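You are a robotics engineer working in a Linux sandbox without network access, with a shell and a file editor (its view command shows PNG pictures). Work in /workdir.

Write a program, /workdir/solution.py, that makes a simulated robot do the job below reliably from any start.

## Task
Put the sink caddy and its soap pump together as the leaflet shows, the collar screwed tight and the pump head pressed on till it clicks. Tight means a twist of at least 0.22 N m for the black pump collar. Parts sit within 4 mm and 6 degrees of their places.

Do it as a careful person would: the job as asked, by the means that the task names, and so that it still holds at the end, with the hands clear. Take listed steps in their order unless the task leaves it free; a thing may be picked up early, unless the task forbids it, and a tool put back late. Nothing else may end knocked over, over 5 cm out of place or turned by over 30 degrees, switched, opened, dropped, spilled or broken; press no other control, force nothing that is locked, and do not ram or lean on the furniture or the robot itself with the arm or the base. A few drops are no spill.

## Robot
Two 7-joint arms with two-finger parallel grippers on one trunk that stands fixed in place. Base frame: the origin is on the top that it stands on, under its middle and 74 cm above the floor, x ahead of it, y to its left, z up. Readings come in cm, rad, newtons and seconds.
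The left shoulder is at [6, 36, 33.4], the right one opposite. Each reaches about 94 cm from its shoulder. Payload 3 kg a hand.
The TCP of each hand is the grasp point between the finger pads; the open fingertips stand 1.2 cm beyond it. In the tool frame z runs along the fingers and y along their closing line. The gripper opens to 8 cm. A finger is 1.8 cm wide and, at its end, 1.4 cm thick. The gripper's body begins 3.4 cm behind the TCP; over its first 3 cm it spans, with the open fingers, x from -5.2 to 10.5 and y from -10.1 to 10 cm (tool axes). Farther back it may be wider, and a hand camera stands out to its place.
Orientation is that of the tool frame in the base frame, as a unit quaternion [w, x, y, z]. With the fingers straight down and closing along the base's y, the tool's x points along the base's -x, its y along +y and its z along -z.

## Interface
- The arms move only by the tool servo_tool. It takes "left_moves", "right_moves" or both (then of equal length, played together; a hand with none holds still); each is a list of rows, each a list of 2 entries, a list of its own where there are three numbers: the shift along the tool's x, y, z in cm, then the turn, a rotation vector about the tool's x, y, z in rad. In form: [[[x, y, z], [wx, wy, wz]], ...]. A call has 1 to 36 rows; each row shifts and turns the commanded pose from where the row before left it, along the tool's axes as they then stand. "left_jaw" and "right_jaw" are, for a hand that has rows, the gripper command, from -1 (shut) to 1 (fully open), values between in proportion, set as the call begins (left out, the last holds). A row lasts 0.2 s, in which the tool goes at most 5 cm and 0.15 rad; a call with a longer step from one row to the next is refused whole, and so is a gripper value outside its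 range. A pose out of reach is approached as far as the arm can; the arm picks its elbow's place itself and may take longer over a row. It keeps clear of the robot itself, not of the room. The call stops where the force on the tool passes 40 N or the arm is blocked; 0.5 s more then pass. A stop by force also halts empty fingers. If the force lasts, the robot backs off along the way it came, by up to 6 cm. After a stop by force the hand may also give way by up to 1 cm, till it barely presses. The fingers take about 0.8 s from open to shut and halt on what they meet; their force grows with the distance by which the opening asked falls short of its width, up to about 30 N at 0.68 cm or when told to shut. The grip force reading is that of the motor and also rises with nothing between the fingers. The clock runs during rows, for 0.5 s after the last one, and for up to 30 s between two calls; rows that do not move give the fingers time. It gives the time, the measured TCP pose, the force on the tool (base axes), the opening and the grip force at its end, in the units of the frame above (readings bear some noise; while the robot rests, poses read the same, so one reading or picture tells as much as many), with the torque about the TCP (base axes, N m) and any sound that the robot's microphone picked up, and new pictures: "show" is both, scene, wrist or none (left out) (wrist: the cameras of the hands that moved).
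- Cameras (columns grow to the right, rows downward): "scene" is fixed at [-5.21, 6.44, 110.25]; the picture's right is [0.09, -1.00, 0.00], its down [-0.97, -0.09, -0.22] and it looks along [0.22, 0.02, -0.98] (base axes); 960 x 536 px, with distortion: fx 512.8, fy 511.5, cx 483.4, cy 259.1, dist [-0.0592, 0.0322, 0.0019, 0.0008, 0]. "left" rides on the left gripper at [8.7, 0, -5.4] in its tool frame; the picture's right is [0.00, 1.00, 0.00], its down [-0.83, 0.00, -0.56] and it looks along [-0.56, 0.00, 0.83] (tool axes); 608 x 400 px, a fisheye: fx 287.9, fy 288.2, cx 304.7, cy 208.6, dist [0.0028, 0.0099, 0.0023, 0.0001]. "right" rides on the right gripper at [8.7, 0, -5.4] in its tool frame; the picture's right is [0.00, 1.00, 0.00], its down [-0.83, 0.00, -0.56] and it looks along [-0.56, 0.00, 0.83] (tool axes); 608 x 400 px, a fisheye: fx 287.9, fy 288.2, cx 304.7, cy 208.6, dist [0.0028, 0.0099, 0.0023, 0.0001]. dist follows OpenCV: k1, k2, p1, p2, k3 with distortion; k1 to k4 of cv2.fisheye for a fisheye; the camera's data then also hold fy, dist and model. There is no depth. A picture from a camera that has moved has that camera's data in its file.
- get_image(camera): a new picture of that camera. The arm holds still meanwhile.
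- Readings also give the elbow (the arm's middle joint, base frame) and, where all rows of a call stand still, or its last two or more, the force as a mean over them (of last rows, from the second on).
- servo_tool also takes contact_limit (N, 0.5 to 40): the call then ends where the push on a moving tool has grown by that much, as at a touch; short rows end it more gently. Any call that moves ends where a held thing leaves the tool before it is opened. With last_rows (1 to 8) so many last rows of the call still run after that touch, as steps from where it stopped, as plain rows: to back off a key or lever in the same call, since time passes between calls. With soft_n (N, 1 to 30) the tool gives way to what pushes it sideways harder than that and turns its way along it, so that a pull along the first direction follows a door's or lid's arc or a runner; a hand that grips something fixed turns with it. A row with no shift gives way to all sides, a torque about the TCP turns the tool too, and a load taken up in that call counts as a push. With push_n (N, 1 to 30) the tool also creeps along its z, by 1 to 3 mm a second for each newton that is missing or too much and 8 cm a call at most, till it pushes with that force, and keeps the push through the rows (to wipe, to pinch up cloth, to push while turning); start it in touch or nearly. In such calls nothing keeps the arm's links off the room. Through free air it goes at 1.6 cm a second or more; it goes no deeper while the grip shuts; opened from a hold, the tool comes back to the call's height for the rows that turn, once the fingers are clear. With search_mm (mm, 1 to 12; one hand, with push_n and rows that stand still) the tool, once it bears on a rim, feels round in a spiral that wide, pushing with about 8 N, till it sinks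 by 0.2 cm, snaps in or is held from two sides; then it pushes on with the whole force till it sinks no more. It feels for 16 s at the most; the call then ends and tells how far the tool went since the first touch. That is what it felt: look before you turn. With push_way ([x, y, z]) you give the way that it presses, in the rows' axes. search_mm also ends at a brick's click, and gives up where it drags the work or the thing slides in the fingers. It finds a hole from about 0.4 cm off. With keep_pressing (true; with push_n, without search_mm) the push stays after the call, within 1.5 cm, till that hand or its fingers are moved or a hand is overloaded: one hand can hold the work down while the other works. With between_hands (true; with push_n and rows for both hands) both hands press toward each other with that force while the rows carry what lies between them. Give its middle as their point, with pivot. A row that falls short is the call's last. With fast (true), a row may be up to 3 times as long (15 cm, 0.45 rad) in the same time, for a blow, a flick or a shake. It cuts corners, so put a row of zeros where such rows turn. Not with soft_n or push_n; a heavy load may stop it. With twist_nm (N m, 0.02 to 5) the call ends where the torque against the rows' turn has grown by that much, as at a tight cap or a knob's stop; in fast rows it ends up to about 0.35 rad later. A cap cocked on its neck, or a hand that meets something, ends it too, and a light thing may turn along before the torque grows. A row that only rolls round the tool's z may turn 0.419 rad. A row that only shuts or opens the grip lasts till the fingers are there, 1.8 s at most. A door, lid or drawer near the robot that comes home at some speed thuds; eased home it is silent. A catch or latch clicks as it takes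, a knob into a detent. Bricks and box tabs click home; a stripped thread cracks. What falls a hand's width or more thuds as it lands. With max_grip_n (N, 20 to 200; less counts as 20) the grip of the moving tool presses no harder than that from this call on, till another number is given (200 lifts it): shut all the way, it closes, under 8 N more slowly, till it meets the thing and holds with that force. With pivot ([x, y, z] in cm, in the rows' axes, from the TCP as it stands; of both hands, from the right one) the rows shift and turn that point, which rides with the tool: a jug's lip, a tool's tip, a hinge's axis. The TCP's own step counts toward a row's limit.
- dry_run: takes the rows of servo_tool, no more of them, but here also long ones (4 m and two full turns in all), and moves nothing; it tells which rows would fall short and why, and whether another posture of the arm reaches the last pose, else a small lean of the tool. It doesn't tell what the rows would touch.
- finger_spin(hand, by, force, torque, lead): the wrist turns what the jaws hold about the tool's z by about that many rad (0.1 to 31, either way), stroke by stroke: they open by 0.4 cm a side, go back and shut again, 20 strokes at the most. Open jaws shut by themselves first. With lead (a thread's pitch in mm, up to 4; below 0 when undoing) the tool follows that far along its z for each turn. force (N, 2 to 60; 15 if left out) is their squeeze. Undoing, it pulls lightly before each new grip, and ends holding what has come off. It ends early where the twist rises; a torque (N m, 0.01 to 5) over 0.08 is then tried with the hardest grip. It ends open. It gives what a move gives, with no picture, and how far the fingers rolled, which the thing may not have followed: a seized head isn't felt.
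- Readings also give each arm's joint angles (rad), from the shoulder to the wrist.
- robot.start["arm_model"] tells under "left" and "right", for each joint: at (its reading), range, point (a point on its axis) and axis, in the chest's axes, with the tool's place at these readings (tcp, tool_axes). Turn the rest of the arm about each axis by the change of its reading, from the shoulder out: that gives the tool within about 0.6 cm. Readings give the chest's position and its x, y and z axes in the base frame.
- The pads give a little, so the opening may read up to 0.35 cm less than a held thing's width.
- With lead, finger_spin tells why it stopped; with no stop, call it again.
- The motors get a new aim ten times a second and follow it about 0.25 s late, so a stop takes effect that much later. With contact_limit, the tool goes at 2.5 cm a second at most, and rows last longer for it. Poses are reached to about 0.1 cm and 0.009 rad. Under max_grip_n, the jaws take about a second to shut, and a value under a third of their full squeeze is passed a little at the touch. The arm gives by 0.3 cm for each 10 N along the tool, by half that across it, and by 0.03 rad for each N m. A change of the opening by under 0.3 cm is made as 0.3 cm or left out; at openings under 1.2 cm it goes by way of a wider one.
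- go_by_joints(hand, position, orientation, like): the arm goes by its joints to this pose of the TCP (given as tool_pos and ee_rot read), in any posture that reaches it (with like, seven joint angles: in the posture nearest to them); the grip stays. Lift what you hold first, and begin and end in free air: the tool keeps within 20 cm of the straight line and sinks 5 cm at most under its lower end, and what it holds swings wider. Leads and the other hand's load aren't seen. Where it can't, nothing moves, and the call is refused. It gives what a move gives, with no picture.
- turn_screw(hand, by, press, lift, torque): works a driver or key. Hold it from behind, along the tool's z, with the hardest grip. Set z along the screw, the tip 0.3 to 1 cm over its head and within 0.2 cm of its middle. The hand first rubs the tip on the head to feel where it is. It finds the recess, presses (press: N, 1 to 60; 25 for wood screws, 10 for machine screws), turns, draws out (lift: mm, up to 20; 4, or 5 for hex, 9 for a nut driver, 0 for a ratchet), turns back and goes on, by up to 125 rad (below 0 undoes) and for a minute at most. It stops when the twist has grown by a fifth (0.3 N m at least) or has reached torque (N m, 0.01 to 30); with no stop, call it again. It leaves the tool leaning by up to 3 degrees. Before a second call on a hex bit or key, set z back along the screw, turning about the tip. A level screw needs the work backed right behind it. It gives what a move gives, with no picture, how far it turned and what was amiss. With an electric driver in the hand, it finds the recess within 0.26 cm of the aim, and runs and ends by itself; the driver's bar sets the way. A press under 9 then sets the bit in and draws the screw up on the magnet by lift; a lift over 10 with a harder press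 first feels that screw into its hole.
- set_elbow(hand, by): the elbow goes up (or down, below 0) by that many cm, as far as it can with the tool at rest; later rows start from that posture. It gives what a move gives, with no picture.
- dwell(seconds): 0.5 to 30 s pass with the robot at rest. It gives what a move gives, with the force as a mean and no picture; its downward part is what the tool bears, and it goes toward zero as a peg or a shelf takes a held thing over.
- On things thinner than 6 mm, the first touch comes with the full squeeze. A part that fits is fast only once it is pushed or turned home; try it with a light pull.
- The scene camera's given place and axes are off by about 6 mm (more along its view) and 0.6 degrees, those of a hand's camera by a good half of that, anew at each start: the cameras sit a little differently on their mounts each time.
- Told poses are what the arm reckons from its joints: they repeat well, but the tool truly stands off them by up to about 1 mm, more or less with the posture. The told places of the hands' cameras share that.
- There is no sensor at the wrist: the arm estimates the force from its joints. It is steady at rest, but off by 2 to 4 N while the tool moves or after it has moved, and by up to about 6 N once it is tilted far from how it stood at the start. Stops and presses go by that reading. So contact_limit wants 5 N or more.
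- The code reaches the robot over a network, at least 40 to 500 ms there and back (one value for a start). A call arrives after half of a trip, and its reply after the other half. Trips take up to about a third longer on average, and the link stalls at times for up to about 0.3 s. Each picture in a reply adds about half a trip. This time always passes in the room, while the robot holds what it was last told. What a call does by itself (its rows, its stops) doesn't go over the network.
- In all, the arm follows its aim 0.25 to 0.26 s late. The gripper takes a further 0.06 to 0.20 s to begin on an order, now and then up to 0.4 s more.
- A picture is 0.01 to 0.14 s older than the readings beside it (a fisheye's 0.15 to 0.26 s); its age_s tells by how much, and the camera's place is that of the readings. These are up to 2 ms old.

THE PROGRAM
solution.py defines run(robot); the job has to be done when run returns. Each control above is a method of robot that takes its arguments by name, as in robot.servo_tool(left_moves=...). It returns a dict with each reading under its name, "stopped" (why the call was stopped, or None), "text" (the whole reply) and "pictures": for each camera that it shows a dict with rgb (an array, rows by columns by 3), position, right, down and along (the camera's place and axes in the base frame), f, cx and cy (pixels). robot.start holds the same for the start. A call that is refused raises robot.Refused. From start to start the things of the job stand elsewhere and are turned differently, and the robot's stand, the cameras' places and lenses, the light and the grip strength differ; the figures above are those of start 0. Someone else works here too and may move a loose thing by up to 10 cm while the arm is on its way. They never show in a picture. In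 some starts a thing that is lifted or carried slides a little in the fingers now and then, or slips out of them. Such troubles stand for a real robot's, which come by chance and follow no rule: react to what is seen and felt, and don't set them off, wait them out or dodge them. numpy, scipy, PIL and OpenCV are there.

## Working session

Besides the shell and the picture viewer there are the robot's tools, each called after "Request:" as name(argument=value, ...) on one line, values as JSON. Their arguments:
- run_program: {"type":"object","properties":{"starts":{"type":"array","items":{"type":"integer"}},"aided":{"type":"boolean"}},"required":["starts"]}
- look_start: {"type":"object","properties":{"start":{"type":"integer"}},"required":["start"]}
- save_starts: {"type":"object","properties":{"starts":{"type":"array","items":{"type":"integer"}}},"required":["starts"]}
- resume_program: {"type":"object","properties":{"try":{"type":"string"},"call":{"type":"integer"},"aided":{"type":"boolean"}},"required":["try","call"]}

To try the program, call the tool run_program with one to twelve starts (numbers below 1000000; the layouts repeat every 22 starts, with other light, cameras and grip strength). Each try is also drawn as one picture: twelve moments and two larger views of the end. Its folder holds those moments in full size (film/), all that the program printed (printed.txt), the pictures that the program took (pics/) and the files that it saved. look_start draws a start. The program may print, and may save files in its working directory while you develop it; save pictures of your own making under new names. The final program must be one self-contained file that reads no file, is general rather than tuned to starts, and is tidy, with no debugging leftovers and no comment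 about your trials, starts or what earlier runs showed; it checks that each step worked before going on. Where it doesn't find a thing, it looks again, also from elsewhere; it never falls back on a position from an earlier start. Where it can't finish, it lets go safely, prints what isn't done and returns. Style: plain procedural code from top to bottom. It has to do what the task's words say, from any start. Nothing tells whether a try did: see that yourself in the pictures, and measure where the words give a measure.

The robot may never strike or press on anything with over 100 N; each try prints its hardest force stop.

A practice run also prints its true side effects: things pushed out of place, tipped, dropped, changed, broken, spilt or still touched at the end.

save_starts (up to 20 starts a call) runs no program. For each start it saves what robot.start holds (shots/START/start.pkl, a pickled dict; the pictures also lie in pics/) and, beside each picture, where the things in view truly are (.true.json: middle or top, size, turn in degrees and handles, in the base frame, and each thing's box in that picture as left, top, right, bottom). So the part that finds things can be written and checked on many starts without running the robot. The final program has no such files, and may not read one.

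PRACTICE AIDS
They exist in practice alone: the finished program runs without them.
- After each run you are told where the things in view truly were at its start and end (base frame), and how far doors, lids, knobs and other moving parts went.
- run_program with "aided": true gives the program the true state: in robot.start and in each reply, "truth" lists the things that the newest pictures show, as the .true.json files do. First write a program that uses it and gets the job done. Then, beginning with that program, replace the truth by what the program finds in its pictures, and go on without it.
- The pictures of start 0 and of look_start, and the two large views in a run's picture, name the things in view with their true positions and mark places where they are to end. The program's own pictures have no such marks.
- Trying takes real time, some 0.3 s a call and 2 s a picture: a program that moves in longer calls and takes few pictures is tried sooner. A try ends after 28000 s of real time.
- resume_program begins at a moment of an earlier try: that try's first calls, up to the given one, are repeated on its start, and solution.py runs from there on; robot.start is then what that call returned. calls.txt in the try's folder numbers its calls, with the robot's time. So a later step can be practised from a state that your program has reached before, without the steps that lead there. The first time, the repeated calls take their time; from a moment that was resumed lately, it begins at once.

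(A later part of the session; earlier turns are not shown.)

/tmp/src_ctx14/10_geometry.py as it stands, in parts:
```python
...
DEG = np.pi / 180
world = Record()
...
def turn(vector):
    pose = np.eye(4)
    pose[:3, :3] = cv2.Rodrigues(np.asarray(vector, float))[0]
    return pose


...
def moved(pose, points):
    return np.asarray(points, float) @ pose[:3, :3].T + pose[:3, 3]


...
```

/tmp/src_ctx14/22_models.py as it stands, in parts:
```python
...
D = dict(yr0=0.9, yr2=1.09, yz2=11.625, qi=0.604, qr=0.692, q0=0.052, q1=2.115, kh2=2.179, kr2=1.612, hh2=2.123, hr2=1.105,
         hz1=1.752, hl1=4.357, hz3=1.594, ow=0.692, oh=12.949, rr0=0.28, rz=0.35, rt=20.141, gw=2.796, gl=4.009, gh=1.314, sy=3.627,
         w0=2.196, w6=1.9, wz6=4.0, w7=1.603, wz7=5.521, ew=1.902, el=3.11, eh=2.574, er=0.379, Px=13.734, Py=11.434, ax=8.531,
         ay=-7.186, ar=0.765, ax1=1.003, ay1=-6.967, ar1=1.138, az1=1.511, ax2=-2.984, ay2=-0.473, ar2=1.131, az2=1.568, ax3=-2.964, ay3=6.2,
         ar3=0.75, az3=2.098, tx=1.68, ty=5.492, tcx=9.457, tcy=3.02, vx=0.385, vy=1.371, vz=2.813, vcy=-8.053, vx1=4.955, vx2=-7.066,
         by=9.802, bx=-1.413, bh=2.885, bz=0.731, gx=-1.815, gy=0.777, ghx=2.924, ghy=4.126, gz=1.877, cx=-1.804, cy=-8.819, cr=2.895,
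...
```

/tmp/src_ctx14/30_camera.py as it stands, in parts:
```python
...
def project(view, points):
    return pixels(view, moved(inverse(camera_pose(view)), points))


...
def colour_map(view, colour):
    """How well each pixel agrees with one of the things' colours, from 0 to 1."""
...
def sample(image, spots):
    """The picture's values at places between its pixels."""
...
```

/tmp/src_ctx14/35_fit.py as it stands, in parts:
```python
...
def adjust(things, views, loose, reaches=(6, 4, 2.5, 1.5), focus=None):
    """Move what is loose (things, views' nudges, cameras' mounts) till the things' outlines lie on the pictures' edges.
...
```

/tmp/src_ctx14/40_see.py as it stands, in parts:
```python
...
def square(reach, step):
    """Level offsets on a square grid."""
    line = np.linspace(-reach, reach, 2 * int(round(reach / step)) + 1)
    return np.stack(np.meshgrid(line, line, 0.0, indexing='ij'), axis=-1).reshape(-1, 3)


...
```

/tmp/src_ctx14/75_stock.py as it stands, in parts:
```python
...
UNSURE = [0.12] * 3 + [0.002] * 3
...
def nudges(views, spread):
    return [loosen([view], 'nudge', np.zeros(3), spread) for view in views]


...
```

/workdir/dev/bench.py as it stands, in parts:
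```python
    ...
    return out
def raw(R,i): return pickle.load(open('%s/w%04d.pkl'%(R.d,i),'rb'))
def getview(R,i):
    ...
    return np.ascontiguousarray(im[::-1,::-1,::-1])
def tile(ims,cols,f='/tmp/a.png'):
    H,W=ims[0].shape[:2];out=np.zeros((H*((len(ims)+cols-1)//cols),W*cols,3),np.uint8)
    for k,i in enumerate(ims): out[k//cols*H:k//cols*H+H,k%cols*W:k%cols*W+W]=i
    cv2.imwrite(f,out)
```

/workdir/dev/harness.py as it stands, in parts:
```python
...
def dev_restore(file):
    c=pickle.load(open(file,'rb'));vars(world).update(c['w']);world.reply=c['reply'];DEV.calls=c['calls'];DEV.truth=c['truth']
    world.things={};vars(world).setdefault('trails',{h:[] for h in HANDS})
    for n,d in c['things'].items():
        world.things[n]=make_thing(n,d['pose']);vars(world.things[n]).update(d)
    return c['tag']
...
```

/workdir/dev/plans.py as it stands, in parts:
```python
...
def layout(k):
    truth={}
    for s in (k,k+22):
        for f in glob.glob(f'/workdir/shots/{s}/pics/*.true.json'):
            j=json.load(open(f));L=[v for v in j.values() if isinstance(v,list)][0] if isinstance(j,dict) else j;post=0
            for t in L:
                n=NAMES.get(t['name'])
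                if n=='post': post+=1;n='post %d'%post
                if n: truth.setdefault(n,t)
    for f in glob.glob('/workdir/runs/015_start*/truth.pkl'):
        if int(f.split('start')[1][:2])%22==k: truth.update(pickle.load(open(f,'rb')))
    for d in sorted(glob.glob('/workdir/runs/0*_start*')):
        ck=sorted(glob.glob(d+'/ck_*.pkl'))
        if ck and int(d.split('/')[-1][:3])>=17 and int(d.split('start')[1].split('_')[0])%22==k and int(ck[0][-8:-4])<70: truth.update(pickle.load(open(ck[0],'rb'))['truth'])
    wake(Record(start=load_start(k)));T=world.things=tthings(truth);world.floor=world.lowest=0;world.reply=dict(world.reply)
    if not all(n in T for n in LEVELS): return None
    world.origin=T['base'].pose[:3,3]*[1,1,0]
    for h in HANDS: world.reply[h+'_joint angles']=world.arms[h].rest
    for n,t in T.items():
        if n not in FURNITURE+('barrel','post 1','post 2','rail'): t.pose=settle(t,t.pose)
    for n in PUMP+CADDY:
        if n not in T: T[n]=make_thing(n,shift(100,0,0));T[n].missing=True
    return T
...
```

```bash
cd /workdir; cat dev/build.py; cat dev/main.py; sed -n 143,150p runs/030_start1038/log.txt | cut -c1-600; cat src/30_camera.py | sed -n 1,119p
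```

```text
import glob,sys,re
fs=sorted(glob.glob('/workdir/src/[0-9]*.py'))
s=''.join(open(f).read().rstrip('\n')+'\n\n\n' for f in fs)
if sys.argv[1:]==['--final']:
    s=''.join(l for l in s.splitlines(True) if not l.rstrip().endswith('# DEV'))
else:
    for e in (sys.argv[1:] or ['/workdir/dev/harness.py','/workdir/dev/main.py']): s+='\n\n'+open(e).read()
open('/workdir/solution.py','w').write(s.rstrip('\n')+'\n')
_run,_take_stock,_wake,_install=run,take_stock,wake,install
try: MODE=json.load(open('/workdir/modes.json')).get(os.getcwd().split('start')[-1].split('_')[0],'')
except Exception: MODE=''
def wake(robot):
    DEV.resumed=dev_resume(robot)
    if not DEV.resumed:
        _wake(robot);DEV.truth=truth_list(robot.start.get('truth') or [])
def take_stock():
    if not DEV.resumed: _take_stock()
class Abort(Exception): pass
_note=note
DEV.ntrouble=0
def note(*a):
    _note(*a)
    if a[0] in('TROUBLE','search','plan') and world.reply['t']>json.load(open('/workdir/modes.json')).get('cap',1e9): raise Abort('too long')
    if a[0]=='TROUBLE':
        DEV.ntrouble+=1
        if DEV.ntrouble>=int(json.load(open('/workdir/modes.json')).get('max',99)): raise Abort('too many troubles')
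if os.path.exists("/workdir/order.txt"): MODE=open("/workdir/order.txt").read().strip()
if MODE in('pump','caddy'): ORDER=PUMP if MODE=='pump' else CADDY
elif MODE: ORDER=tuple(MODE.split(','))
EXPOSED=tuple(n for n in EXPOSED if n in ORDER)
def run(robot):
    try:
        _run(Spy(robot))
    except Exception: _note(traceback.format_exc());print(traceback.format_exc()[-300:])
    import resource;note('END cpu %.0f rss %.0f'%(time.process_time(),resource.getrusage(0).ru_maxrss/1e3));print('t %.0f cpu %.0f calls %d'%(world.reply['t'],time.process_time(),DEV.calls))
[185 t477 r1693] slid spring stopped in row 7 (left hand): the force on the tool changed by as much as was asked; the commanded pose now lies on the row's line, as far along as the tool got short 0.94 [0.1 0.  0. ] [0.08 0.01 0.94]
[186 t494 r1751] searched None short 0.19 [2.7 3.2 8.7] [ 0.02 -0.42  0.19] left joints allow a turn about the tool's z of: [3.84, -2.094] | the left tool went since the first touch: [-0.03, -0.41, -0.66] | head pan, tilt: [0.215, 1.183]
[188 t499 r1759] glide missed left None [-0.05  0.04 -0.34] [-0. -0. -0.] [ 0.39 -0.34  0.01  2.73  0.07  1.25  0.08] left joints allow a turn about the tool's z of: [4.712, -2.094] | head pan, tilt: [0.215, 1.183]
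[190 t502 r1764] watch left 2.79 [33.85 23.81 19.13] [ 0.37 -0.36  0.02  2.82  0.05  0.95  0.1 ]
[192 t504 r1769] bore barrel [27.54 25.83  7.49] s0.54 lean[-0.1  -0.03] spring 0.94 1.0  TRUE 
[192 t504 r1769] === MARK plunger
[193 t508 r1776] watch left 4.83 [21.64  6.14 17.48] [ 1.08 -0.22 -0.02  2.74  0.09  0.88 -2.93]
[195 t515 r1786] watch left 6.01 [23.37 25.55 16.09] [ 0.48 -0.2  -0.05  2.81  0.12  1.3   0.1 ]
# ---------------------------------------------------------------- cameras

def told_camera(picture):
    pose = shift(picture['position'])
    pose[:3, :3] = Rotation.from_matrix(np.stack([picture[k] for k in ('right', 'down', 'along')], axis=1)).as_matrix()
    return pose


def make_view(picture, hand=None):
    """A picture with its lens, its edges, and how both arms stood when it was taken."""
    view = Record(image=picture['rgb'], hand=hand, told=told_camera(picture), nudge=np.eye(4),
                  fisheye=picture.get('model') == 'fisheye', dist=np.asarray(picture['dist'], float),
                  focal=np.array([picture['f'], picture['fy']]), centre=np.array([picture['cx'], picture['cy']]),
                  tools={h: tool_now(h) for h in HANDS}, boxes={h: hand_boxes(gap_now(h)) for h in HANDS},
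                  balls={h: ball_places(h, joints_now(h))[0] for h in HANDS})
    if hand:
        view.tools[hand] = view.told @ inverse(world.lenses[hand])
    smooth = cv2.GaussianBlur(view.image.astype(np.float32), (0, 0), 0.7)
    bands = smooth @ np.float32([[0.3, 0.9, 0.45], [0.5, -0.9, 0.45], [0.2, 0, -0.9]])
    light = cv2.GaussianBlur(bands[..., 0], (0, 0), 2.5)[..., None] * 0.6 + 0.25 * np.percentile(bands[..., 0], 90)
    du, dv = (cv2.Scharr(bands, -1, k, 1 - k) / 32 / light for k in (1, 0))
    view.slopes = np.stack([(du * du).sum(axis=2), (du * dv).sum(axis=2), (dv * dv).sum(axis=2)], axis=2)
    view.grain = max(0.004, np.sqrt(np.percentile((view.slopes[..., 0] + view.slopes[..., 2])[40:-40, 80:-80], 35)))
    few = smooth[::4, ::4].reshape(-1, 3)
    few = few[np.argsort(few.sum(axis=1))]
    view.white = np.median(few[int(0.78 * len(few)):int(0.96 * len(few))], axis=0) + 1
    world.whites[hand] = (world.whites[hand] + [view.white / view.white[1]])[:9]
    return view


def camera_pose(view):
    if view.hand is None:
        return view.told
    return view.tools[view.hand] @ view.nudge @ world.mounts[view.hand] @ world.lenses[view.hand]


def pixels(view, local):
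    """Where points given in the camera's own axes fall in its picture."""
    x, y, z = local[..., 0], local[..., 1], local[..., 2]
    k = view.dist.astype(local.dtype)
    if view.fisheye:
        off = np.hypot(x, y) + 1e-9
        angle = np.arctan2(off, z)
        square = np.minimum(angle * angle, 2)
        scale = angle * (1 + square * (k[0] + square * (k[1] + square * (k[2] + square * k[3])))) / off
        u, v = x * scale, y * scale
    else:
        x, y = x / np.maximum(z, 1e-3), y / np.maximum(z, 1e-3)
        square = np.minimum(x * x + y * y, 3)
        scale = 1 + square * (k[0] + square * (k[1] + square * k[4]))
        u = x * scale + 2 * k[2] * x * y + k[3] * (square + 2 * x * x)
        v = y * scale + k[2] * (square + 2 * y * y) + 2 * k[3] * x * y
    return np.stack([u, v], axis=-1) * view.focal.astype(local.dtype) + view.centre.astype(local.dtype)


def project(view, points):
    return pixels(view, moved(inverse(camera_pose(view)), points))


def in_picture(view, spots, border=3):
    height, width = view.image.shape[:2]
    u, v = spots[..., 0], spots[..., 1]
    inside = (u > border) & (u < width - 1 - border) & (v > border) & (v < height - 1 - border)
    if view.fisheye:
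        inside &= (u - view.centre[0]) ** 2 + (v - view.centre[1]) ** 2 < (view.focal[0] * 1.04) ** 2
    return inside


def ramp(values, zero, one):
    return np.clip((values - zero) / (one - zero), 0, 1)


def blur(image, width):
    return cv2.GaussianBlur(image.astype(np.float32), (0, 0), width)


def glints(light, radius):
    """From 0 to 1, how near each pixel is to a spot that is brighter than all of a ring round it."""
    smooth = blur(light, radius / 8)
    ring = cv2.circle(np.zeros((2 * radius + 1,) * 2, np.uint8), (radius, radius), radius, 1)
    return cv2.dilate(ramp(smooth - cv2.dilate(smooth, ring), 0.03, 0.2), np.ones((2 * radius - 1,) * 2, np.uint8))


def colour_map(view, colour):
    """How well each pixel agrees with one of the things' colours, from 0 to 1."""
    white = np.median(world.whites[view.hand], axis=0) * view.white[1]
    red, green, blue = np.moveaxis(np.log(blur(view.image, 0.7) / white.astype(np.float32) + 0.03), -1, 0)
    warm, leafy, light = red - blue, green - (red + blue) / 2, (red + green + blue) / 3
    tint, hue = warm + 0.15 * np.minimum(light, 0), leafy / np.maximum(warm, 0.1)
    grey = ramp(warm, -0.42, -0.2) * ramp(tint, 0.4, 0.2) * ramp(np.abs(leafy - 0.2 * np.maximum(warm, 0)), 0.12, 0.06)
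    return {'blue': lambda: ramp(warm, -0.2, -0.36),
            'green': lambda: ramp(leafy - 0.2 * warm, 0.04, 0.09) * ramp(np.abs(warm), 0.4, 0.25),
            'red': lambda: ramp(leafy, -0.08, -0.2) * ramp(hue, -0.15, -0.3),
            'orange': lambda: ramp(tint, 0.15, 0.4) * ramp(hue, 0.11, 0.04) * ramp(hue, -0.35, -0.2),
            'wood': lambda: ramp(tint, 0.15, 0.33) * ramp(hue, 0, 0.06),
            'gold': lambda: ramp(tint, 0.12, 0.35) * ramp(hue, 0.08, 0.18),
            'black': lambda: ramp(light, -0.7, -1.4) * ramp(np.abs(warm - 0.08), 0.45, 0.28),
            'stone': lambda: grey * ramp(blur(np.abs(light - blur(light, 2)), 2), 0.02, 0.07),
            'glint': lambda: np.maximum(glints(light, 4), glints(light, 8)) * blur(grey, 1.5),
            'pale': lambda: grey * ramp(light, -2.2, -1.2),
            'steel': lambda: grey}[colour]()


def stroke_map(view):
    """The picture's sharp edges as arrows that point along twice the angle of their normals."""
    uu, uv, vv = np.moveaxis(view.slopes, -1, 0)
    strength = np.sqrt(uu + vv) / view.grain
    ridge = np.maximum(strength - blur(strength, 2) - 0.4, 0)
    return np.stack([uu - vv, 2 * uv], axis=2) * (ridge / (ridge + 1) / (uu + vv + 1e-12))[..., None]


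def sample(image, spots):
    """The picture's values at places between its pixels."""
    flat = spots.reshape(-1, 2).astype(np.float32)
    padded = np.pad(flat, ((0, 512 - len(flat) % 512), (0, 0))).reshape(-1, 512, 2)
    values = cv2.remap(image, padded, None, cv2.INTER_LINEAR, borderMode=cv2.BORDER_REPLICATE)
    return values.reshape(-1, *image.shape[2:])[:len(flat)].reshape(*spots.shape[:-1], *image.shape[2:])
```

```bash
cd /workdir; grep -B1 "searched" runs/02[4-8]_start*/log.txt runs/030_start*/log.txt | grep -v '^--' | sed -e 's/stopped in row.*got short/STOP short/' -e 's/\(left\|right\) joints allow[^|]*|//' -e 's/| head pan.*//' -e 's/runs\///' -e 's/\/log.txt//' | awk '/slid/{n=$0; sub(/.*slid /,"",n); sub(/ STOP short/," short",n); sub(/\[.*/,"",n)} /searched/{print n, $0}' | cut -c1-230 | sort | head -70
```

```text
bottle short 1.63  028_start1032:[286 t744 r1888] searched stopped in row 2 (right hand): it sank and bears again, or is held from two sides; the commanded pose is now the measured one short 0.07 [-0.2 -2.1  1.9] [0.05 0.05 0.07] 
bottle short 1.63  028_start1032:[311 t793 r1987] searched stopped in row 2 (right hand): it sank and bears again, or is held from two sides; the commanded pose is now the measured one short -0.02 [ 1.2 -1.3  1.6] [ 0.12  0.06 -0.
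bottle short 1.63  028_start1032:[436 t1089 r2614] searched stopped in row 2 (right hand): it sank and bears again, or is held from two sides; the commanded pose is now the measured one short 0.03 [ 2.2 -0.6  4.5] [-0.07 -0.2   0.
bottle short 1.63  028_start1032:[71 t200 r804] searched None short 0.06 [2.7 9.5 8.4] [-0.02 -0.14  0.06]  the left tool went since the first touch: [-0.05, -0.16, 0.02]
bottle short 1.63  030_start1034:[150 t372 r1464] searched stopped in row 2 (right hand): it sank and bears again, or is held from two sides; the commanded pose is now the measured one short 0.19 [0.7 0.5 0.3] [0.25 0.15 0.19]  th
collar short 0.45  027_start152:[203 t442 r993] searched None short -0.08 [-1.1  2.7  7.9] [ 0.23 -0.16 -0.08]  the left tool went since the first touch: [0.15, -0.24, -0.5]
collar short 0.46  028_start1031:[202 t415 r1299] searched None short -0.09 [-1.1  5.2  7.6] [ 0.41 -0.13 -0.09]  the left tool went since the first touch: [0.39, -0.12, -0.19]
collar short 0.46  028_start1031:[276 t654 r1741] searched stopped in row 2 (right hand): it sank and bears again, or is held from two sides; the commanded pose is now the measured one short 0.05 [ 0.8 -1.2  1.8] [0.06 0.07 0.05] 
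collar short 0.47  025_start120:[199 t403 r948] searched None short 0.01 [-0.3 -3.1  7.2] [-0.31 -0.04  0.01]  the left tool went since the first touch: [-0.28, -0.04, -0.05]
collar short 0.47  025_start120:[345 t808 r1603] searched stopped in row 2 (right hand): it sank and bears again, or is held from two sides; the commanded pose is now the measured one short -0.03 [-0.9  0.3  0.7] [ 0.07 -0.09 -0.0
collar short 0.49  025_start131:[196 t341 r915] searched None short 0.05 [1.  6.3 5.5] [-0.03 -0.15  0.05]  the right tool went since the first touch: [-0.08, -0.22, -0.43]
collar short 0.49  025_start131:[274 t570 r1291] searched stopped in row 2 (right hand): it sank and bears again, or is held from two sides; the commanded pose is now the measured one short 0.04 [1.7 1.6 0.7] [0.02 0.02 0.04]  the
collar short 0.5  030_start1034:[207 t511 r1815] searched None short 0.01 [ 1.3  1.8 10.2] [-0.11 -0.05  0.01]  the right tool went since the first touch: [-0.14, -0.05, -0.48]
collar short 0.5  030_start1034:[354 t974 r2863] searched stopped in row 2 (right hand): it sank and bears again, or is held from two sides; the commanded pose is now the measured one short 0.12 [-0.6  0.7  0.5] [0.16 0.   0.12]  
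collar short 0.5  030_start1035:[200 t437 r1626] searched None short 0.13 [0.6 6.8 6.8] [ 0.25 -0.27  0.13]  the left tool went since the first touch: [0.25, -0.27, -0.34]
collar short 0.5  030_start1035:[357 t996 r2960] searched stopped in row 2 (left hand): it sank and bears again, or is held from two sides; the commanded pose is now the measured one short -0.28 [2.7 0.2 2.3] [-0.1  -0.2  -0.28]  
collar short 0.5  030_start1035:[388 t1058 r3090] searched stopped in row 2 (right hand): it sank and bears again, or is held from two sides; the commanded pose is now the measured one short 0.02 [-2.5  2.5  1. ] [0.12 0.05 0.02] 
collar short 0.5  030_start1035:[416 t1103 r3187] searched stopped in row 2 (right hand): it sank and bears again, or is held from two sides; the commanded pose is now the measured one short -0.07 [-2.3  1.3  0. ] [ 0.07 -0.01 -0.
collar short 0.5  030_start1043:[186 t411 r1558] searched None short 0.1 [-1.9 -3.7  9. ] [0.07 0.1  0.1 ]  the right tool went since the first touch: [0.02, 0.03, 0.03]
collar short 0.5  030_start1043:[295 t696 r2198] searched stopped in row 2 (right hand): it sank and bears again, or is held from two sides; the commanded pose is now the measured one short 0.01 [-0.6 -1.   0.7] [0.08 0.05 0.01]  
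collar short 0.5  030_start1043:[487 t1239 r4225] searched stopped in row 2 (right hand): it sank and bears again, or is held from two sides; the commanded pose is now the measured one short 0.04 [-0.7 -2.5  2.1] [0.02 0.12 0.04] 
collar short 0.51  027_start149:[287 t646 r1268] searched None short -0.04 [1.1 5.  6.1] [-0.04 -0.36 -0.04]  the left tool went since the first touch: [-0.12, -0.31, -0.52]
collar short 0.51  027_start149:[364 t875 r1722] searched stopped in row 2 (right hand): it sank and bears again, or is held from two sides; the commanded pose is now the measured one short 0.03 [-0.4  1.7  2.4] [ 0.07 -0.06  0.03
collar short 0.51  027_start149:[520 t1159 r2303] searched stopped in row 2 (right hand): it sank and bears again, or is held from two sides; the commanded pose is now the measured one short 0.07 [-0.1  1.   2.7] [ 0.03 -0.11  0.0
collar short 0.52  025_start128:[203 t405 r958] searched None short 0.09 [ 1.2 -2.7  7.3] [-0.01 -0.07  0.09]  the right tool went since the first touch: [-0.02, -0.07, -0.41]
collar short 0.52  025_start128:[286 t650 r1355] searched stopped in row 2 (right hand): it sank and bears again, or is held from two sides; the commanded pose is now the measured one short 0.14 [-0.4  0.4  0.6] [ 0.13 -0.01  0.14
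collar short 0.52  025_start128:[310 t690 r1432] searched stopped in row 2 (right hand): it sank and bears again, or is held from two sides; the commanded pose is now the measured one short 0.05 [ 0.4  0.3 -1.2] [ 0.05 -0.02  0.05
collar short 0.52  030_start1037:[259 t601 r2068] searched None short -0.1 [-2.2  4.3  6.4] [ 0.05 -0.33 -0.1 ]  the left tool went since the first touch: [0.02, -0.33, -0.25]
collar short 0.52  030_start1037:[335 t868 r2664] searched stopped in row 2 (right hand): it sank and bears again, or is held from two sides; the commanded pose is now the measured one short 0.18 [-0.5 -0.3  1.7] [0.02 0.11 0.18] 
collar short 0.63  026_start136:[281 t718 r1782] searched None short 0.19 [2.5 1.7 9.2] [-0.2   0.09  0.19]  the left tool went since the first touch: [-0.27, 0.05, -0.01]
collar short 0.63  026_start137:[353 t773 r1986] searched stopped in row 2 (right hand): it sank and bears again, or is held from two sides; the commanded pose is now the measured one short -0.1 [-0.5 -3.2  0.3] [ 0.21  0.03 -0.1 
collar short 0.63  026_start139:[330 t660 r1823] searched stopped in row 2 (right hand): it sank and bears again, or is held from two sides; the commanded pose is now the measured one short -0.05 [-0.4 -0.4  0.4] [ 0.24 -0.32 -0.0
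collar short 0.63  026_start140:[275 t539 r1405] searched None short 0.05 [-4.7 -1.8  6.5] [0.36 0.11 0.05]  the right tool went since the first touch: [0.34, 0.06, -0.42]
collar short 0.63  026_start140:[415 t895 r2101] searched stopped in row 2 (right hand): it sank and bears again, or is held from two sides; the commanded pose is now the measured one short -0.04 [-2.5 -1.   1.1] [ 0.12 -0.03 -0.0
collar short 0.63  026_start140:[544 t1141 r2633] searched stopped in row 2 (right hand): it sank and bears again, or is held from two sides; the commanded pose is now the measured one short 0.22 [-1.2  0.2  1.2] [-0.16 -0.02  0.2
collar short 0.63  026_start143:[597 t1339 r3114] searched stopped in row 2 (right hand): it sank and bears again, or is held from two sides; the commanded pose is now the measured one short 0.09 [-0.8  0.5 -1.3] [0.1  0.05 0.09] 
collar short 0.63  027_start141:[185 t316 r782] searched None short 0.1 [-0.2 -0.2  5.3] [ 0.45 -0.01  0.1 ]  the right tool went since the first touch: [0.4, -0.12, -0.32]
collar short 0.63  027_start141:[284 t574 r1230] searched stopped in row 2 (right hand): it sank and bears again, or is held from two sides; the commanded pose is now the measured one short -0.15 [ 0.3 -0.8  0.7] [ 0.07 -0.24 -0.1
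collar short 0.63  027_start147:[264 t553 r1214] searched stopped in row 2 (right hand): it sank and bears again, or is held from two sides; the commanded pose is now the measured one short 0.01 [-0.4  0.2  2.5] [0.1  0.05 0.01]  
collar short 0.63  027_start147:[290 t594 r1281] searched stopped in row 2 (right hand): it sank and bears again, or is held from two sides; the commanded pose is now the measured one short 0.02 [-1.5  0.5  2.2] [0.12 0.04 0.02]  
collar short 0.63  027_start148:[275 t573 r1126] searched stopped in row 2 (left hand): it sank and bears again, or is held from two sides; the commanded pose is now the measured one short -0.27 [0.2 0.7 1.7] [-0.22  0.02 -0.27]  
collar short 0.63  027_start148:[398 t892 r1708] searched stopped in row 2 (right hand): it sank and bears again, or is held from two sides; the commanded pose is now the measured one short -0.04 [-3.2 -2.7  1.3] [ 0.03 -0.19 -0.0
cup short 1.29  028_start1027:[442 t1140 r2900] searched None short 0.12 [-0.5 -0.4  3.5] [-0.03  0.03  0.12]  the right tool went since the first touch: [-0.06, 0.02, -0.01]
cup short 1.29  028_start1028:[257 t582 r1632] searched stopped in row 2 (left hand): it sank and bears again, or is held from two sides; the commanded pose is now the measured one short 0.15 [-0.3  0.1  1.9] [ 0.17 -0.33  0.15]  
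cup short 1.29  028_start1029:[388 t1020 r2566] searched stopped in row 2 (right hand): it sank and bears again, or is held from two sides; the commanded pose is now the measured one short 0.03 [ 0.2 -1.3 -0.4] [-0.04  0.13  0.03]
cup short 1.29  028_start1029:[418 t1066 r2696] searched stopped in row 2 (right hand): it sank and bears again, or is held from two sides; the commanded pose is now the measured one short -0.06 [-1.5  0.7  0.3] [ 0.05  0.05 -0.06
cup short 1.29  028_start1029:[559 t1362 r3342] searched stopped in row 2 (right hand): it sank and bears again, or is held from two sides; the commanded pose is now the measured one short 0.06 [-2.6 -0.1  0.3] [ 0.08 -0.05  0.06]
head short 0.34  028_start1030:[245 t575 r1618] searched None short -0.41 [ 3.  -2.   5.6] [-0.13  0.04 -0.41]  the left tool went since the first touch: [-0.14, 0.06, -0.47]
head short 0.34  028_start1030:[278 t640 r1741] searched stopped in row 2 (right hand): it sank and bears again, or is held from two sides; the commanded pose is now the measured one short 0.05 [ 0.8 -0.7  1.7] [0.07 0.09 0.05]  t
head short 0.34  028_start1030:[308 t688 r1864] searched stopped in row 2 (right hand): it sank and bears again, or is held from two sides; the commanded pose is now the measured one short -0.04 [-0.7 -1.2  0.4] [ 0.1  -0.08 -0.04
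head short 0.34  028_start1030:[454 t1002 r2571] searched stopped in row 2 (right hand): it sank and bears again, or is held from two sides; the commanded pose is now the measured one short 0.09 [ 0.7 -0.4 -2.8] [0.07 0.04 0.09]  
plunger short 1.04  030_start1034:[179 t438 r1632] searched None short -0.28 [2.1 1.3 4.5] [-0.08 -0.17 -0.28]  the left tool went since the first touch: [-0.12, -0.16, -0.14]
post 1 short 1.9  030_start1041:[290 t727 r2176] searched None short -0.09 [0.6 2.1 7.2] [-0.17 -0.15 -0.09]  the right tool went since the first touch: [-0.2, -0.21, -0.14] 
post 1 short 2.0  028_start1025:[310 t812 r2044] searched None short -0.03 [-4.1 -1.4  6.3] [ 0.14  0.19 -0.03]  the right tool went since the first touch: [0.12, 0.16, -0.13]
post 2 short 1.85  026_start134:[320 t713 r1905] searched None short -0.4 [-2.2  0.3  8.2] [ 0.09  0.07 -0.4 ]  the right tool went since the first touch: [0.07, 0.03, -0.32]
post 2 short 1.85  026_start134:[460 t991 r2486] searched stopped in row 2 (right hand): it sank and bears again, or is held from two sides; the commanded pose is now the measured one short 0.08 [ 0.3 -0.7  0.7] [0.05 0.12 0.08]  
post 2 short 1.86  027_start152:[308 t736 r1483] searched None short -0.29 [-2.1  0.5  6.4] [-0.07 -0.2  -0.29]  the right tool went since the first touch: [-0.11, -0.18, -0.28]
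post 2 short 1.86  027_start160:[332 t676 r1352] searched stopped in row 2 (right hand): it sank and bears again, or is held from two sides; the commanded pose is now the measured one short 0.15 [ 0.  -0.4  0.5] [ 0.09 -0.02  0.15
post 2 short 1.86  027_start160:[356 t717 r1431] searched stopped in row 2 (right hand): it sank and bears again, or is held from two sides; the commanded pose is now the measured one short -0.09 [ 0.  -0.2  1.3] [ 0.11  0.02 -0.0
post 2 short 1.86  028_start1023:[385 t1144 r2842] searched stopped in row 2 (right hand): it sank and bears again, or is held from two sides; the commanded pose is now the measured one short -0.28 [-1.2 -1.3  3.3] [-0.28  0.07 -0
post 2 short 1.86  028_start1023:[415 t1209 r2994] searched stopped in row 2 (right hand): it sank and bears again, or is held from two sides; the commanded pose is now the measured one short 0.05 [ 0.9 -0.7  3.3] [0.14 0.04 0.05]
post 2 short 1.86  028_start1023:[442 t1257 r3101] searched stopped in row 2 (right hand): it sank and bears again, or is held from two sides; the commanded pose is now the measured one short 0.03 [-0.1 -0.5  1.2] [0.05 0.04 0.03]
post 2 short 1.87  025_start131:[301 t623 r1399] searched None short -0.14 [-2.5 -2.6  9. ] [ 0.05  0.13 -0.14]  the right tool went since the first touch: [-0.03, 0.12, -0.12]
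post 2 short 1.87  026_start132:[191 t341 r1050] searched stopped in row 2 (right hand): it sank and bears again, or is held from two sides; the commanded pose is now the measured one short 0.49 [-1.9 -0.8  0.2] [0.34 0.27 0.49]  
post 2 short 1.87  026_start132:[316 t718 r1848] searched stopped in row 2 (right hand): it sank and bears again, or is held from two sides; the commanded pose is now the measured one short 0.23 [-0.2  0.3  2.2] [0.08 0.13 0.23]  
post 2 short 1.87  026_start132:[469 t998 r2411] searched stopped in row 2 (right hand): it sank and bears again, or is held from two sides; the commanded pose is now the measured one short 0.08 [-0.9 -0.2 -0.6] [ 0.06 -0.07  0.08
post 2 short 1.87  026_start133:[467 t927 r2314] searched stopped in row 2 (right hand): it sank and bears again, or is held from two sides; the commanded pose is now the measured one short 0.12 [-1.1  1.3  1.1] [-0.03 -0.01  0.12
post 2 short 1.87  026_start134:[275 t623 r1652] searched stopped in row 2 (right hand): it sank and bears again, or is held from two sides; the commanded pose is now the measured one short 0.06 [0.  0.2 1.5] [ 0.03 -0.05  0.06]  
post 2 short 1.88  030_start1041:[318 t791 r2358] searched None short -0.13 [-1.1  1.2  8.7] [-0.08 -0.09 -0.13]  the right tool went since the first touch: [-0.16, -0.13, -0.15] 
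post 2 short 1.88  030_start1042:[357 t918 r2737] searched stopped in row 2 (right hand): it sank and bears again, or is held from two sides; the commanded pose is now the measured one short 0.07 [-0.8  1.8  2. ] [0.15 0.15 0.07] 
```

```bash
cd /workdir; cat dev/lib.py 2>/dev/null | head -20; cat > /tmp/m/b1.py <<'E'
import os,sys,re,glob,pickle
os.chdir('/workdir')
src=''.join(open(f).read()+'\n\n' for f in sorted(glob.glob('src/[0-9]*.py')))
exec(src);exec(open('dev/harness.py').read())
def note(*a): pass
tiles=[]
for d in sorted(glob.glob('runs/02[5-8]_start*')+glob.glob('runs/030_start*')):
    if not os.path.exists(d+'/log.txt'): continue
    for l in open(d+'/log.txt'):
        m=re.match(r'\[(\d+) .*bore barrel.* spring ([\d.]+)',l)
        if not m: continue
        n=int(m[1]);cks=[c for c in sorted(glob.glob(d+'/ck_*.pkl')) if int(c[-8:-4])<=n]
        try: w=pickle.load(open(d+'/w%04d.pkl'%n,'rb'))
        except Exception as e: print(d,n,'no view');continue
        dev_restore(cks[-1]);world.mounts=w['mounts'];view=w['view']
        for k,t in w['things'].items(): vars(world.things[k]).update(t)
        smooth = cv2.GaussianBlur(view.image.astype(np.float32), (0, 0), 0.7)
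        bands = smooth @ np.float32([[0.3, 0.9, 0.45], [0.5, -0.9, 0.45], [0.2, 0, -0.9]])
        light = cv2.GaussianBlur(bands[..., 0], (0, 0), 2.5)[..., None] * 0.6 + 0.25 * np.percentile(bands[..., 0], 90)
        du, dv = (cv2.Scharr(bands, -1, k, 1 - k) / 32 / light for k in (1, 0))
        view.slopes = np.stack([(du * du).sum(axis=2), (du * dv).sum(axis=2), (dv * dv).sum(axis=2)], axis=2)
        barrel=world.things['barrel']
        adjust([barrel], [view], nudges([view], UNSURE), (6, 4, 2), moved(barrel.pose, Z * D['yz']))
        circle = np.array([turn(Z * angle * DEG)[:3, 0] for angle in range(0, 360, 15)])
        g=colour_map(view,'gold')
        st=[sample(g, project(view, moved(barrel.pose, circle * r + Z * h))) for r,h in ((0.63,10.4),(0.75,11.77),(0.85,11.77),(0.95,11.77))]
        print(d[5:],n,m[2],[round(float(s.mean()),2) for s in st],flush=True)
        uv=project(view,moved(barrel.pose,Z*D['yz'])).astype(int);h=36
        im=view.image[uv[1]-h:uv[1]+h,uv[0]-h:uv[0]+h].astype(np.float32)
        if im.shape[:2]==(2*h,2*h):
            im=cv2.resize((np.clip(im/np.percentile(im,99.5),0,1)**0.8*255).astype(np.uint8),(144,144),interpolation=cv2.INTER_CUBIC)
            cv2.putText(im,d.split('start')[1],(2,12),0,0.45,(255,0,0),1);tiles.append(im)
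tiles=tiles[-40:]
while len(tiles)%8: tiles.append(tiles[0]*0)
cv2.imwrite('/tmp/a.png',np.vstack([np.hstack(tiles[k:k+8]) for k in range(0,len(tiles),8)])[...,::-1])
E
OPENBLAS_NUM_THREADS=1 python /tmp/m/b1.py 2>&1 | tail -50
```

```text
import glob as _g
for _f in sorted(_g.glob('/workdir/src/[0-9]*.py')): exec(compile(open(_f).read(),_f,'exec'),globals())
import pickle,json,time,sys,os,glob
np.set_printoptions(precision=2,suppress=True,linewidth=200)
def load_start(s): return pickle.load(open(f'/workdir/shots/{s}/start.pkl','rb'))
025_start120 155 0.92 [0.92, 0.25, 0.0, 0.0]
025_start122 137 0.95 [0.95, 0.04, 0.0, 0.0]
025_start123 144 0.92 [0.92, 0.11, 0.0, 0.0]
025_start126 204 0.98 [0.98, 0.01, 0.0, 0.0]
025_start127 218 0.98 [0.98, 0.02, 0.0, 0.0]
025_start128 150 1.0 [1.0, 0.02, 0.0, 0.0]
025_start129 247 0.28 [0.28, 0.32, 0.3, 0.22]
025_start131 143 0.98 [0.98, 0.13, 0.0, 0.0]
026_start132 138 0.78 [0.78, 0.22, 0.0, 0.0]
026_start133 141 0.92 [0.92, 0.11, 0.0, 0.0]
026_start134 151 0.86 [0.86, 0.02, 0.0, 0.0]
026_start135 156 0.71 [0.71, 0.03, 0.0, 0.0]
026_start136 210 0.92 [0.92, 0.01, 0.0, 0.0]
026_start137 200 1.0 [1.0, 0.06, 0.0, 0.0]
026_start138 169 0.94 [0.94, 0.05, 0.0, 0.0]
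026_start139 177 0.95 [0.95, 0.05, 0.0, 0.0]
026_start140 190 0.99 [0.99, 0.07, 0.0, 0.0]
026_start143 221 0.29 [0.29, 0.38, 0.3, 0.09]
027_start141 136 0.98 [0.98, 0.12, 0.0, 0.0]
027_start144 140 0.9 [0.9, 0.01, 0.0, 0.0]
027_start146 136 0.99 [0.99, 0.03, 0.0, 0.0]
027_start147 145 0.86 [0.86, 0.05, 0.0, 0.0]
027_start148 209 0.99 [0.99, 0.04, 0.0, 0.0]
027_start149 217 0.29 [0.29, 0.32, 0.28, 0.14]
027_start152 158 0.93 [0.93, 0.04, 0.0, 0.0]
027_start160 207 0.94 [0.94, 0.07, 0.0, 0.0]
028_start1022 167 0.98 [0.98, 0.07, 0.0, 0.0]
028_start1023 210 0.85 [0.85, 0.02, 0.0, 0.0]
028_start1024 207 0.79 [0.79, 0.04, 0.0, 0.0]
028_start1025 141 1.0 [1.0, 0.01, 0.0, 0.0]
028_start1026 144 0.98 [0.98, 0.03, 0.0, 0.0]
028_start1027 157 0.76 [0.76, 0.31, 0.0, 0.0]
028_start1028 211 0.96 [0.96, 0.01, 0.0, 0.0]
028_start1029 241 0.83 [0.83, 0.06, 0.0, 0.0]
028_start1030 145 0.93 [0.93, 0.01, 0.0, 0.0]
028_start1031 155 0.81 [0.81, 0.04, 0.0, 0.0]
028_start1032 164 0.82 [0.82, 0.04, 0.0, 0.0]
030_start1033 140 0.92 [0.92, 0.16, 0.0, 0.0]
030_start1034 155 0.77 [0.77, 0.15, 0.0, 0.0]
030_start1035 149 0.99 [0.99, 0.09, 0.0, 0.0]
030_start1036 164 0.24 [0.24, 0.18, 0.26, 0.2]
030_start1037 201 0.26 [0.26, 0.38, 0.26, 0.17]
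030_start1038 192 0.94 [0.94, 0.87, 0.37, 0.32]
030_start1039 153 0.97 [0.97, 0.05, 0.0, 0.0]
030_start1040 161 0.99 [0.99, 0.0, 0.0, 0.0]
030_start1041 162 0.32 [0.32, 0.38, 0.29, 0.11]
030_start1042 193 0.88 [0.88, 0.15, 0.0, 0.0]
030_start1043 138 0.97 [0.97, 0.01, 0.0, 0.0]
```

View /tmp/a.png

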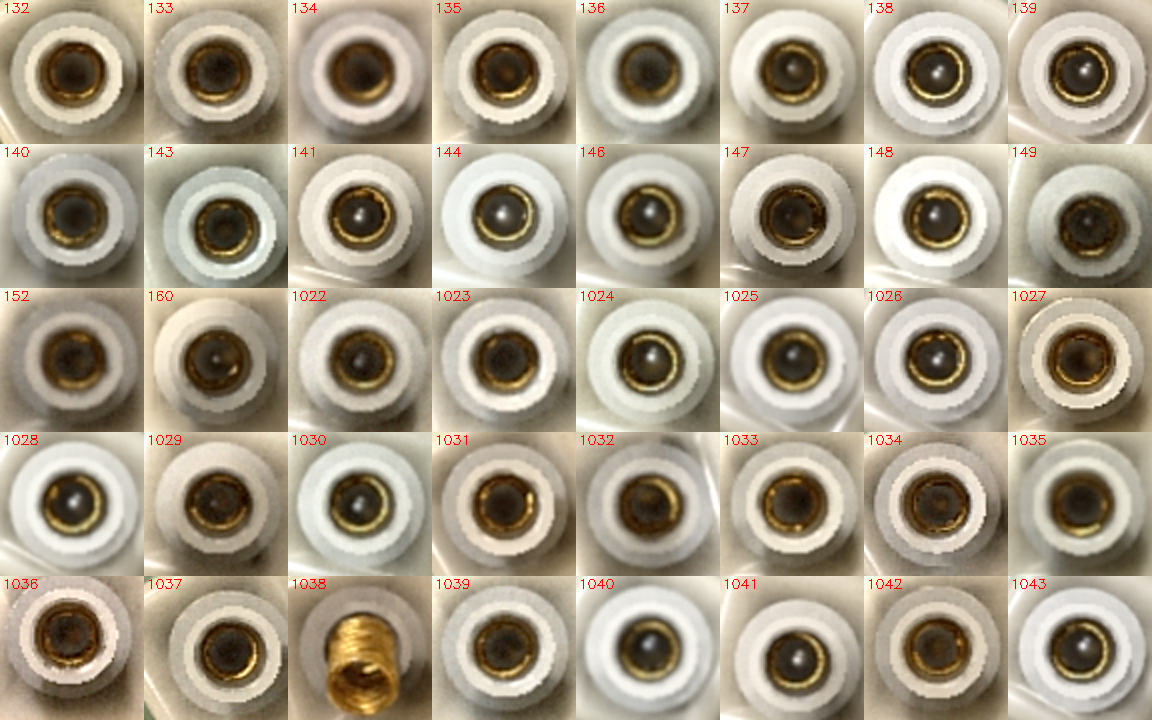

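```bash
cd /workdir; for d in runs/02[4-8]_start* runs/030_start*; do awk -v d=$d '/slid /{n=$0; sub(/.*slid /,"",n); sub(/ stopped in row.*got short/," STOP short",n); sub(/\[.*/,"",n)} /searched/{s=$0; sub(/.*short/,"",s); sub(/ (left|right) joints.*/,"",s); if (n ~ /spring|ball|plunger|barrel/) print substr(d,6), n, "->", s}' $d/log.txt; done; grep -n "slid spring" runs/030_start10{36,37,41}/log.txt runs/027_start149/log.txt | cut -c1-100,230-300
```

```text
025_start129 spring STOP short 0.77  ->  0.76 [-7.8  7.2  7.6] [-0.   -0.18  0.76]
025_start129 spring STOP short 0.77  ->  0.77 [-5.8  6.4  5.9] [-0.05 -0.08  0.77]
025_start129 spring STOP short 1.13  ->  0.75 [-3.2  6.7  7.8] [-0.14  0.41  0.75]
025_start129 spring STOP short 0.64  ->  0.33 [-7.4  5.1  7.6] [0.31 0.37 0.33]
025_start129 spring STOP short 1.06  ->  0.77 [-6.5  4.6  5.6] [-0.09  0.67  0.77]
025_start129 spring STOP short 0.46  ->  0.09 [-4.4  6.   8. ] [-0.4  -0.    0.09]
027_start148 plunger STOP short 1.03  ->  -0.27 [0.2 0.7 1.7] [-0.22  0.02 -0.27]
030_start1034 spring STOP short 0.88  ->  0.19 [0.7 0.5 0.3] [0.25 0.15 0.19]
030_start1034 plunger STOP short 1.04  ->  -0.28 [2.1 1.3 4.5] [-0.08 -0.17 -0.28]
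030_start1036 spring STOP short 0.86  ->  -0.08 [-3.1  1.1 10.7] [ 0.14 -0.3  -0.08]
030_start1036 plunger STOP short 1.23  ->  -0.09 [ 0.1 -0.8  2.4] [ 0.1  -0.18 -0.09]
030_start1038 spring STOP short 0.94  ->  0.19 [2.7 3.2 8.7] [ 0.02 -0.42  0.19]
030_start1041 spring STOP short 0.76  ->  -0.22 [-3.4  2.3  9.2] [ 0.09 -0.17 -0.22]
runs/030_start1036/log.txt:131:[158 t404 r1489] slid spring stopped in row 6 (left hand): the force 86 [-1.7 -0.7  0.1] [ 0.   -0.02  0.86]
runs/030_start1037/log.txt:153:[196 t471 r1750] slid spring None short 0.05 [-1.9 -0.5  0.6] [0.02 0
runs/030_start1041/log.txt:137:[155 t344 r1242] slid spring stopped in row 8 (left hand): the force 76 [-0.2  0.5 -1.8] [ 0.06 -0.01  0.76]
runs/027_start149/log.txt:166:[212 t483 r1018] slid spring None short 0.05 [0.6 1.  0.7] [-0.03 -0. awk: fatal: cannot open file `runs/024_start99/log.txt' for reading: No such file or directory
```

```bash
cd /workdir; cat > /tmp/m/b2.py <<'E'
import os,sys,re,glob,pickle
os.chdir('/workdir')
src=''.join(open(f).read()+'\n\n' for f in sorted(glob.glob('src/[0-9]*.py')))
exec(src);exec(open('dev/harness.py').read())
def note(*a): pass
CIRCLE = np.array([turn(Z * angle * DEG)[:3, 0] for angle in range(0, 360, 15)])
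def on_ring(view, image, feet, radius, height):
    return sample(image, project(view, feet[..., None, :] + CIRCLE * radius + Z * height))
tiles=[];out={'ball':[],'spring':[]}
for d in sorted(glob.glob('runs/01[7-9]_start*')+glob.glob('runs/02[0-8]_start*')+glob.glob('runs/030_start*')):
    if not os.path.exists(d+'/log.txt'): continue
    for l in open(d+'/log.txt'):
        m=re.match(r'\[(\d+) .*bore barrel.* (spring|ball) ([\d.]+) ([\d.]+)',l)
        if not m: continue
        n=int(m[1]);cks=[c for c in sorted(glob.glob(d+'/ck_*.pkl')) if int(c[-8:-4])<=n]
        try: w=pickle.load(open(d+'/w%04d.pkl'%n,'rb'));c=pickle.load(open(cks[-1],'rb'))
        except Exception as e: continue
        vars(world).update(c['w']);world.mounts=w['mounts'];view=w['view']
        pose=w['things']['barrel']['pose']
        light,g=np.float32(view.image).mean(axis=2),colour_map(view,'gold')
        feet=pose[:3,3]+square(0.7,0.04)
        foot=feet[np.argmax((on_ring(view,light,feet,0.92,D['yz'])-on_ring(view,light,feet,0.62,D['yz'])).mean(axis=1))]
        mid,fl,wall=(on_ring(view,light,foot,r,h) for r,h in ((0.15,7.7),(0.35,7.7),(0.73,10)))
        s=float(np.percentile([mid,fl],25)/(np.median(wall)+1e-6))
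        coil,rim=(float(on_ring(view,g,foot,r,h).mean()) for r,h in ((0.63,10.4),(0.98,D['yz'])))
        out[m[2]].append('%s:%s>%.2f/%.2f(%.2f)'%(d.split('start')[1],m[3 if m[2]=='spring' else 4],coil if m[2]=='spring' else s,rim if m[2]=='spring' else coil,np.linalg.norm(foot-pose[:3,3])))
        if m[2]=='ball':
            uv=project(view,foot+Z*D['yz']).astype(int);h=30
            im=view.image[uv[1]-h:uv[1]+h,uv[0]-h:uv[0]+h].astype(np.float32)
            if im.shape[:2]==(2*h,2*h):
                im=cv2.resize((np.clip(im/np.percentile(im,99.5),0,1)**0.6*255).astype(np.uint8),(100,100),interpolation=cv2.INTER_CUBIC)
                cv2.putText(im,d.split('start')[1]+' %.2f'%s,(2,12),0,0.4,(255,0,0),1);tiles.append((s,im))
for k in out: print(k,' '.join(out[k]))
tiles=[t[1] for t in sorted(tiles,key=lambda t:t[0])][:48]
while len(tiles)%12: tiles.append(tiles[0]*0)
cv2.imwrite('/tmp/a.png',np.vstack([np.hstack(tiles[k:k+12]) for k in range(0,len(tiles),12)])[...,::-1])
E
OPENBLAS_NUM_THREADS=1 python /tmp/m/b2.py 2>&1 | tail -5
```

```text
ball 53:0.87>0.87/0.00(0.12) 56:0.95>0.95/0.00(0.00) 58:0.96>0.97/0.00(0.12) 59:0.96>1.02/0.02(0.12) 64:1.03>1.00/0.03(0.16) 66:0.98>0.81/0.00(0.12) 67:0.97>0.98/0.00(0.17) 69:0.97>1.01/0.00(0.26) 100:0.86>0.86/0.00(0.08) 96:1.01>0.93/0.00(0.12) 116:1.0>0.82/0.00(0.04) 118:0.86>0.87/0.00(0.14) 90:1.12>1.17/0.00(0.04) 92:0.88>0.89/0.00(0.14) 93:0.93>0.82/0.12(0.16) 95:0.87>0.90/0.00(0.04) 98:0.98>0.94/0.00(0.19) 99:0.85>0.85/0.00(0.00) 120:1.05>1.04/0.00(0.11) 122:0.99>1.06/0.00(0.09) 123:0.9>0.92/0.00(0.04) 126:1.0>0.99/0.00(0.04) 127:1.01>0.93/0.00(0.16) 128:0.95>0.78/0.00(0.16) 129:0.92>0.86/0.00(0.20) 131:0.93>0.83/0.00(0.04) 132:0.98>1.00/0.25(0.09) 133:0.71>0.87/0.00(0.26) 134:1.13>1.10/0.00(0.09) 135:0.51>0.95/0.09(0.22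) 136:0.71>0.95/0.00(0.23) 137:1.02>0.98/0.00(0.04) 138:0.92>0.91/0.00(0.00) 139:0.95>0.96/0.00(0.04) 140:1.24>1.21/0.00(0.09) 143:0.96>0.95/0.00(0.17) 141:0.94>0.94/0.01(0.14) 144:0.91>0.93/0.00(0.09) 146:0.97>0.97/0.00(0.04) 147:0.92>0.92/0.00(0.16) 148:0.43>0.91/0.00(0.23) 148:0.65>0.94/0.00(0.16) 149:0.8>1.04/0.28(0.21) 152:0.98>0.92/0.00(0.11) 160:0.88>0.86/0.00(0.09) 1022:0.68>0.87/0.01(0.28) 1023:1.0>0.96/0.00(0.14) 1024:1.0>1.01/0.00(0.04) 1025:0.96>0.92/0.00(0.12) 1026:0.96>0.92/0.00(0.09) 1027:0.94>1.00/0.12(0.04) 1028:1.1>1.10/0.00(0.16) 1029:1.2>1.18/0.00(0.04) 1030:0.93>0.95/0.00(0.08) 1031:0.98>0.90/0.00(0.09) 1032:1.01>0.94/0.00(0.16) 1033:0.72>0.93/0.01(0.20) 1034:0.97>0.98/0.00(0.12) 1035:0.99>0.88/0.00(0.08) 1036:1.3>1.43/0.00(0.04) 1037:0.71>0.92/0.00(0.17) 1038:0.75>0.98/0.04(0.26) 1039:0.59>0.94/0.00(0.24) 1040:1.0>1.03/0.00(0.04) 1041:0.93>0.95/0.00(0.00) 1042:1.01>1.00/0.00(0.11) 1043:1.08>0.93/0.00(0.09)
spring 53:0.97>0.97/0.00(0.05) 56:0.99>0.99/0.00(0.05) 58:0.67>0.68/0.00(0.05) 59:0.94>0.94/0.00(0.14) 64:0.9>0.90/0.00(0.04) 66:0.78>0.79/0.00(0.05) 67:0.96>0.96/0.00(0.05) 69:0.74>0.74/0.00(0.09) 100:0.95>0.92/0.00(0.14) 96:0.86>0.85/0.00(0.12) 116:0.97>0.98/0.00(0.09) 118:0.9>0.86/0.00(0.12) 90:0.9>0.91/0.00(0.00) 92:1.0>0.97/0.00(0.17) 93:0.92>0.94/0.00(0.12) 95:1.0>0.89/0.00(0.11) 98:0.86>0.90/0.00(0.16) 99:0.29>0.80/0.00(0.30) 120:0.92>0.94/0.00(0.09) 122:0.95>0.86/0.00(0.12) 123:0.92>0.94/0.00(0.08) 126:0.98>0.98/0.00(0.12) 127:0.98>0.97/0.00(0.14) 128:1.0>0.97/0.00(0.12) 129:0.28>0.97/0.00(0.47) 131:0.98>0.96/0.00(0.08) 132:0.78>0.83/0.00(0.05) 133:0.92>0.92/0.00(0.11) 134:0.86>0.87/0.00(0.04) 135:0.71>0.67/0.00(0.00) 136:0.92>0.95/0.00(0.09) 137:1.0>1.00/0.00(0.12) 138:0.94>0.92/0.00(0.09) 139:0.95>0.96/0.00(0.04) 140:0.99>1.00/0.00(0.09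) 143:0.29>0.99/0.00(0.12) 141:0.98>0.98/0.00(0.04) 144:0.9>0.91/0.00(0.19) 146:0.99>1.00/0.00(0.08) 147:0.86>0.87/0.00(0.09) 148:0.99>0.97/0.00(0.20) 149:0.29>0.84/0.00(0.23) 152:0.93>0.93/0.00(0.04) 160:0.94>0.92/0.00(0.09) 1022:0.98>0.98/0.00(0.12) 1023:0.85>0.86/0.00(0.12) 1024:0.79>0.92/0.00(0.14) 1025:1.0>0.97/0.00(0.16) 1026:0.98>0.98/0.00(0.05) 1027:0.76>0.77/0.00(0.04) 1028:0.96>0.96/0.00(0.12) 1029:0.83>0.86/0.00(0.09) 1030:0.93>0.93/0.00(0.17) 1031:0.81>0.83/0.00(0.12) 1032:0.82>0.83/0.00(0.09) 1033:0.92>0.93/0.00(0.09) 1034:0.77>0.64/0.00(0.27) 1035:0.99>0.94/0.00(0.16) 1036:0.24>0.70/0.00(0.21) 1037:0.26>0.81/0.00(0.23) 1038:0.94>1.00/0.26(0.31) 1039:0.97>0.97/0.00(0.08) 1040:0.99>0.97/0.00(0.12) 1041:0.32>0.96/0.00(0.20) 1042:0.88>0.89/0.00(0.14) 1043:0.97>1.00/0.00(0.04)
```

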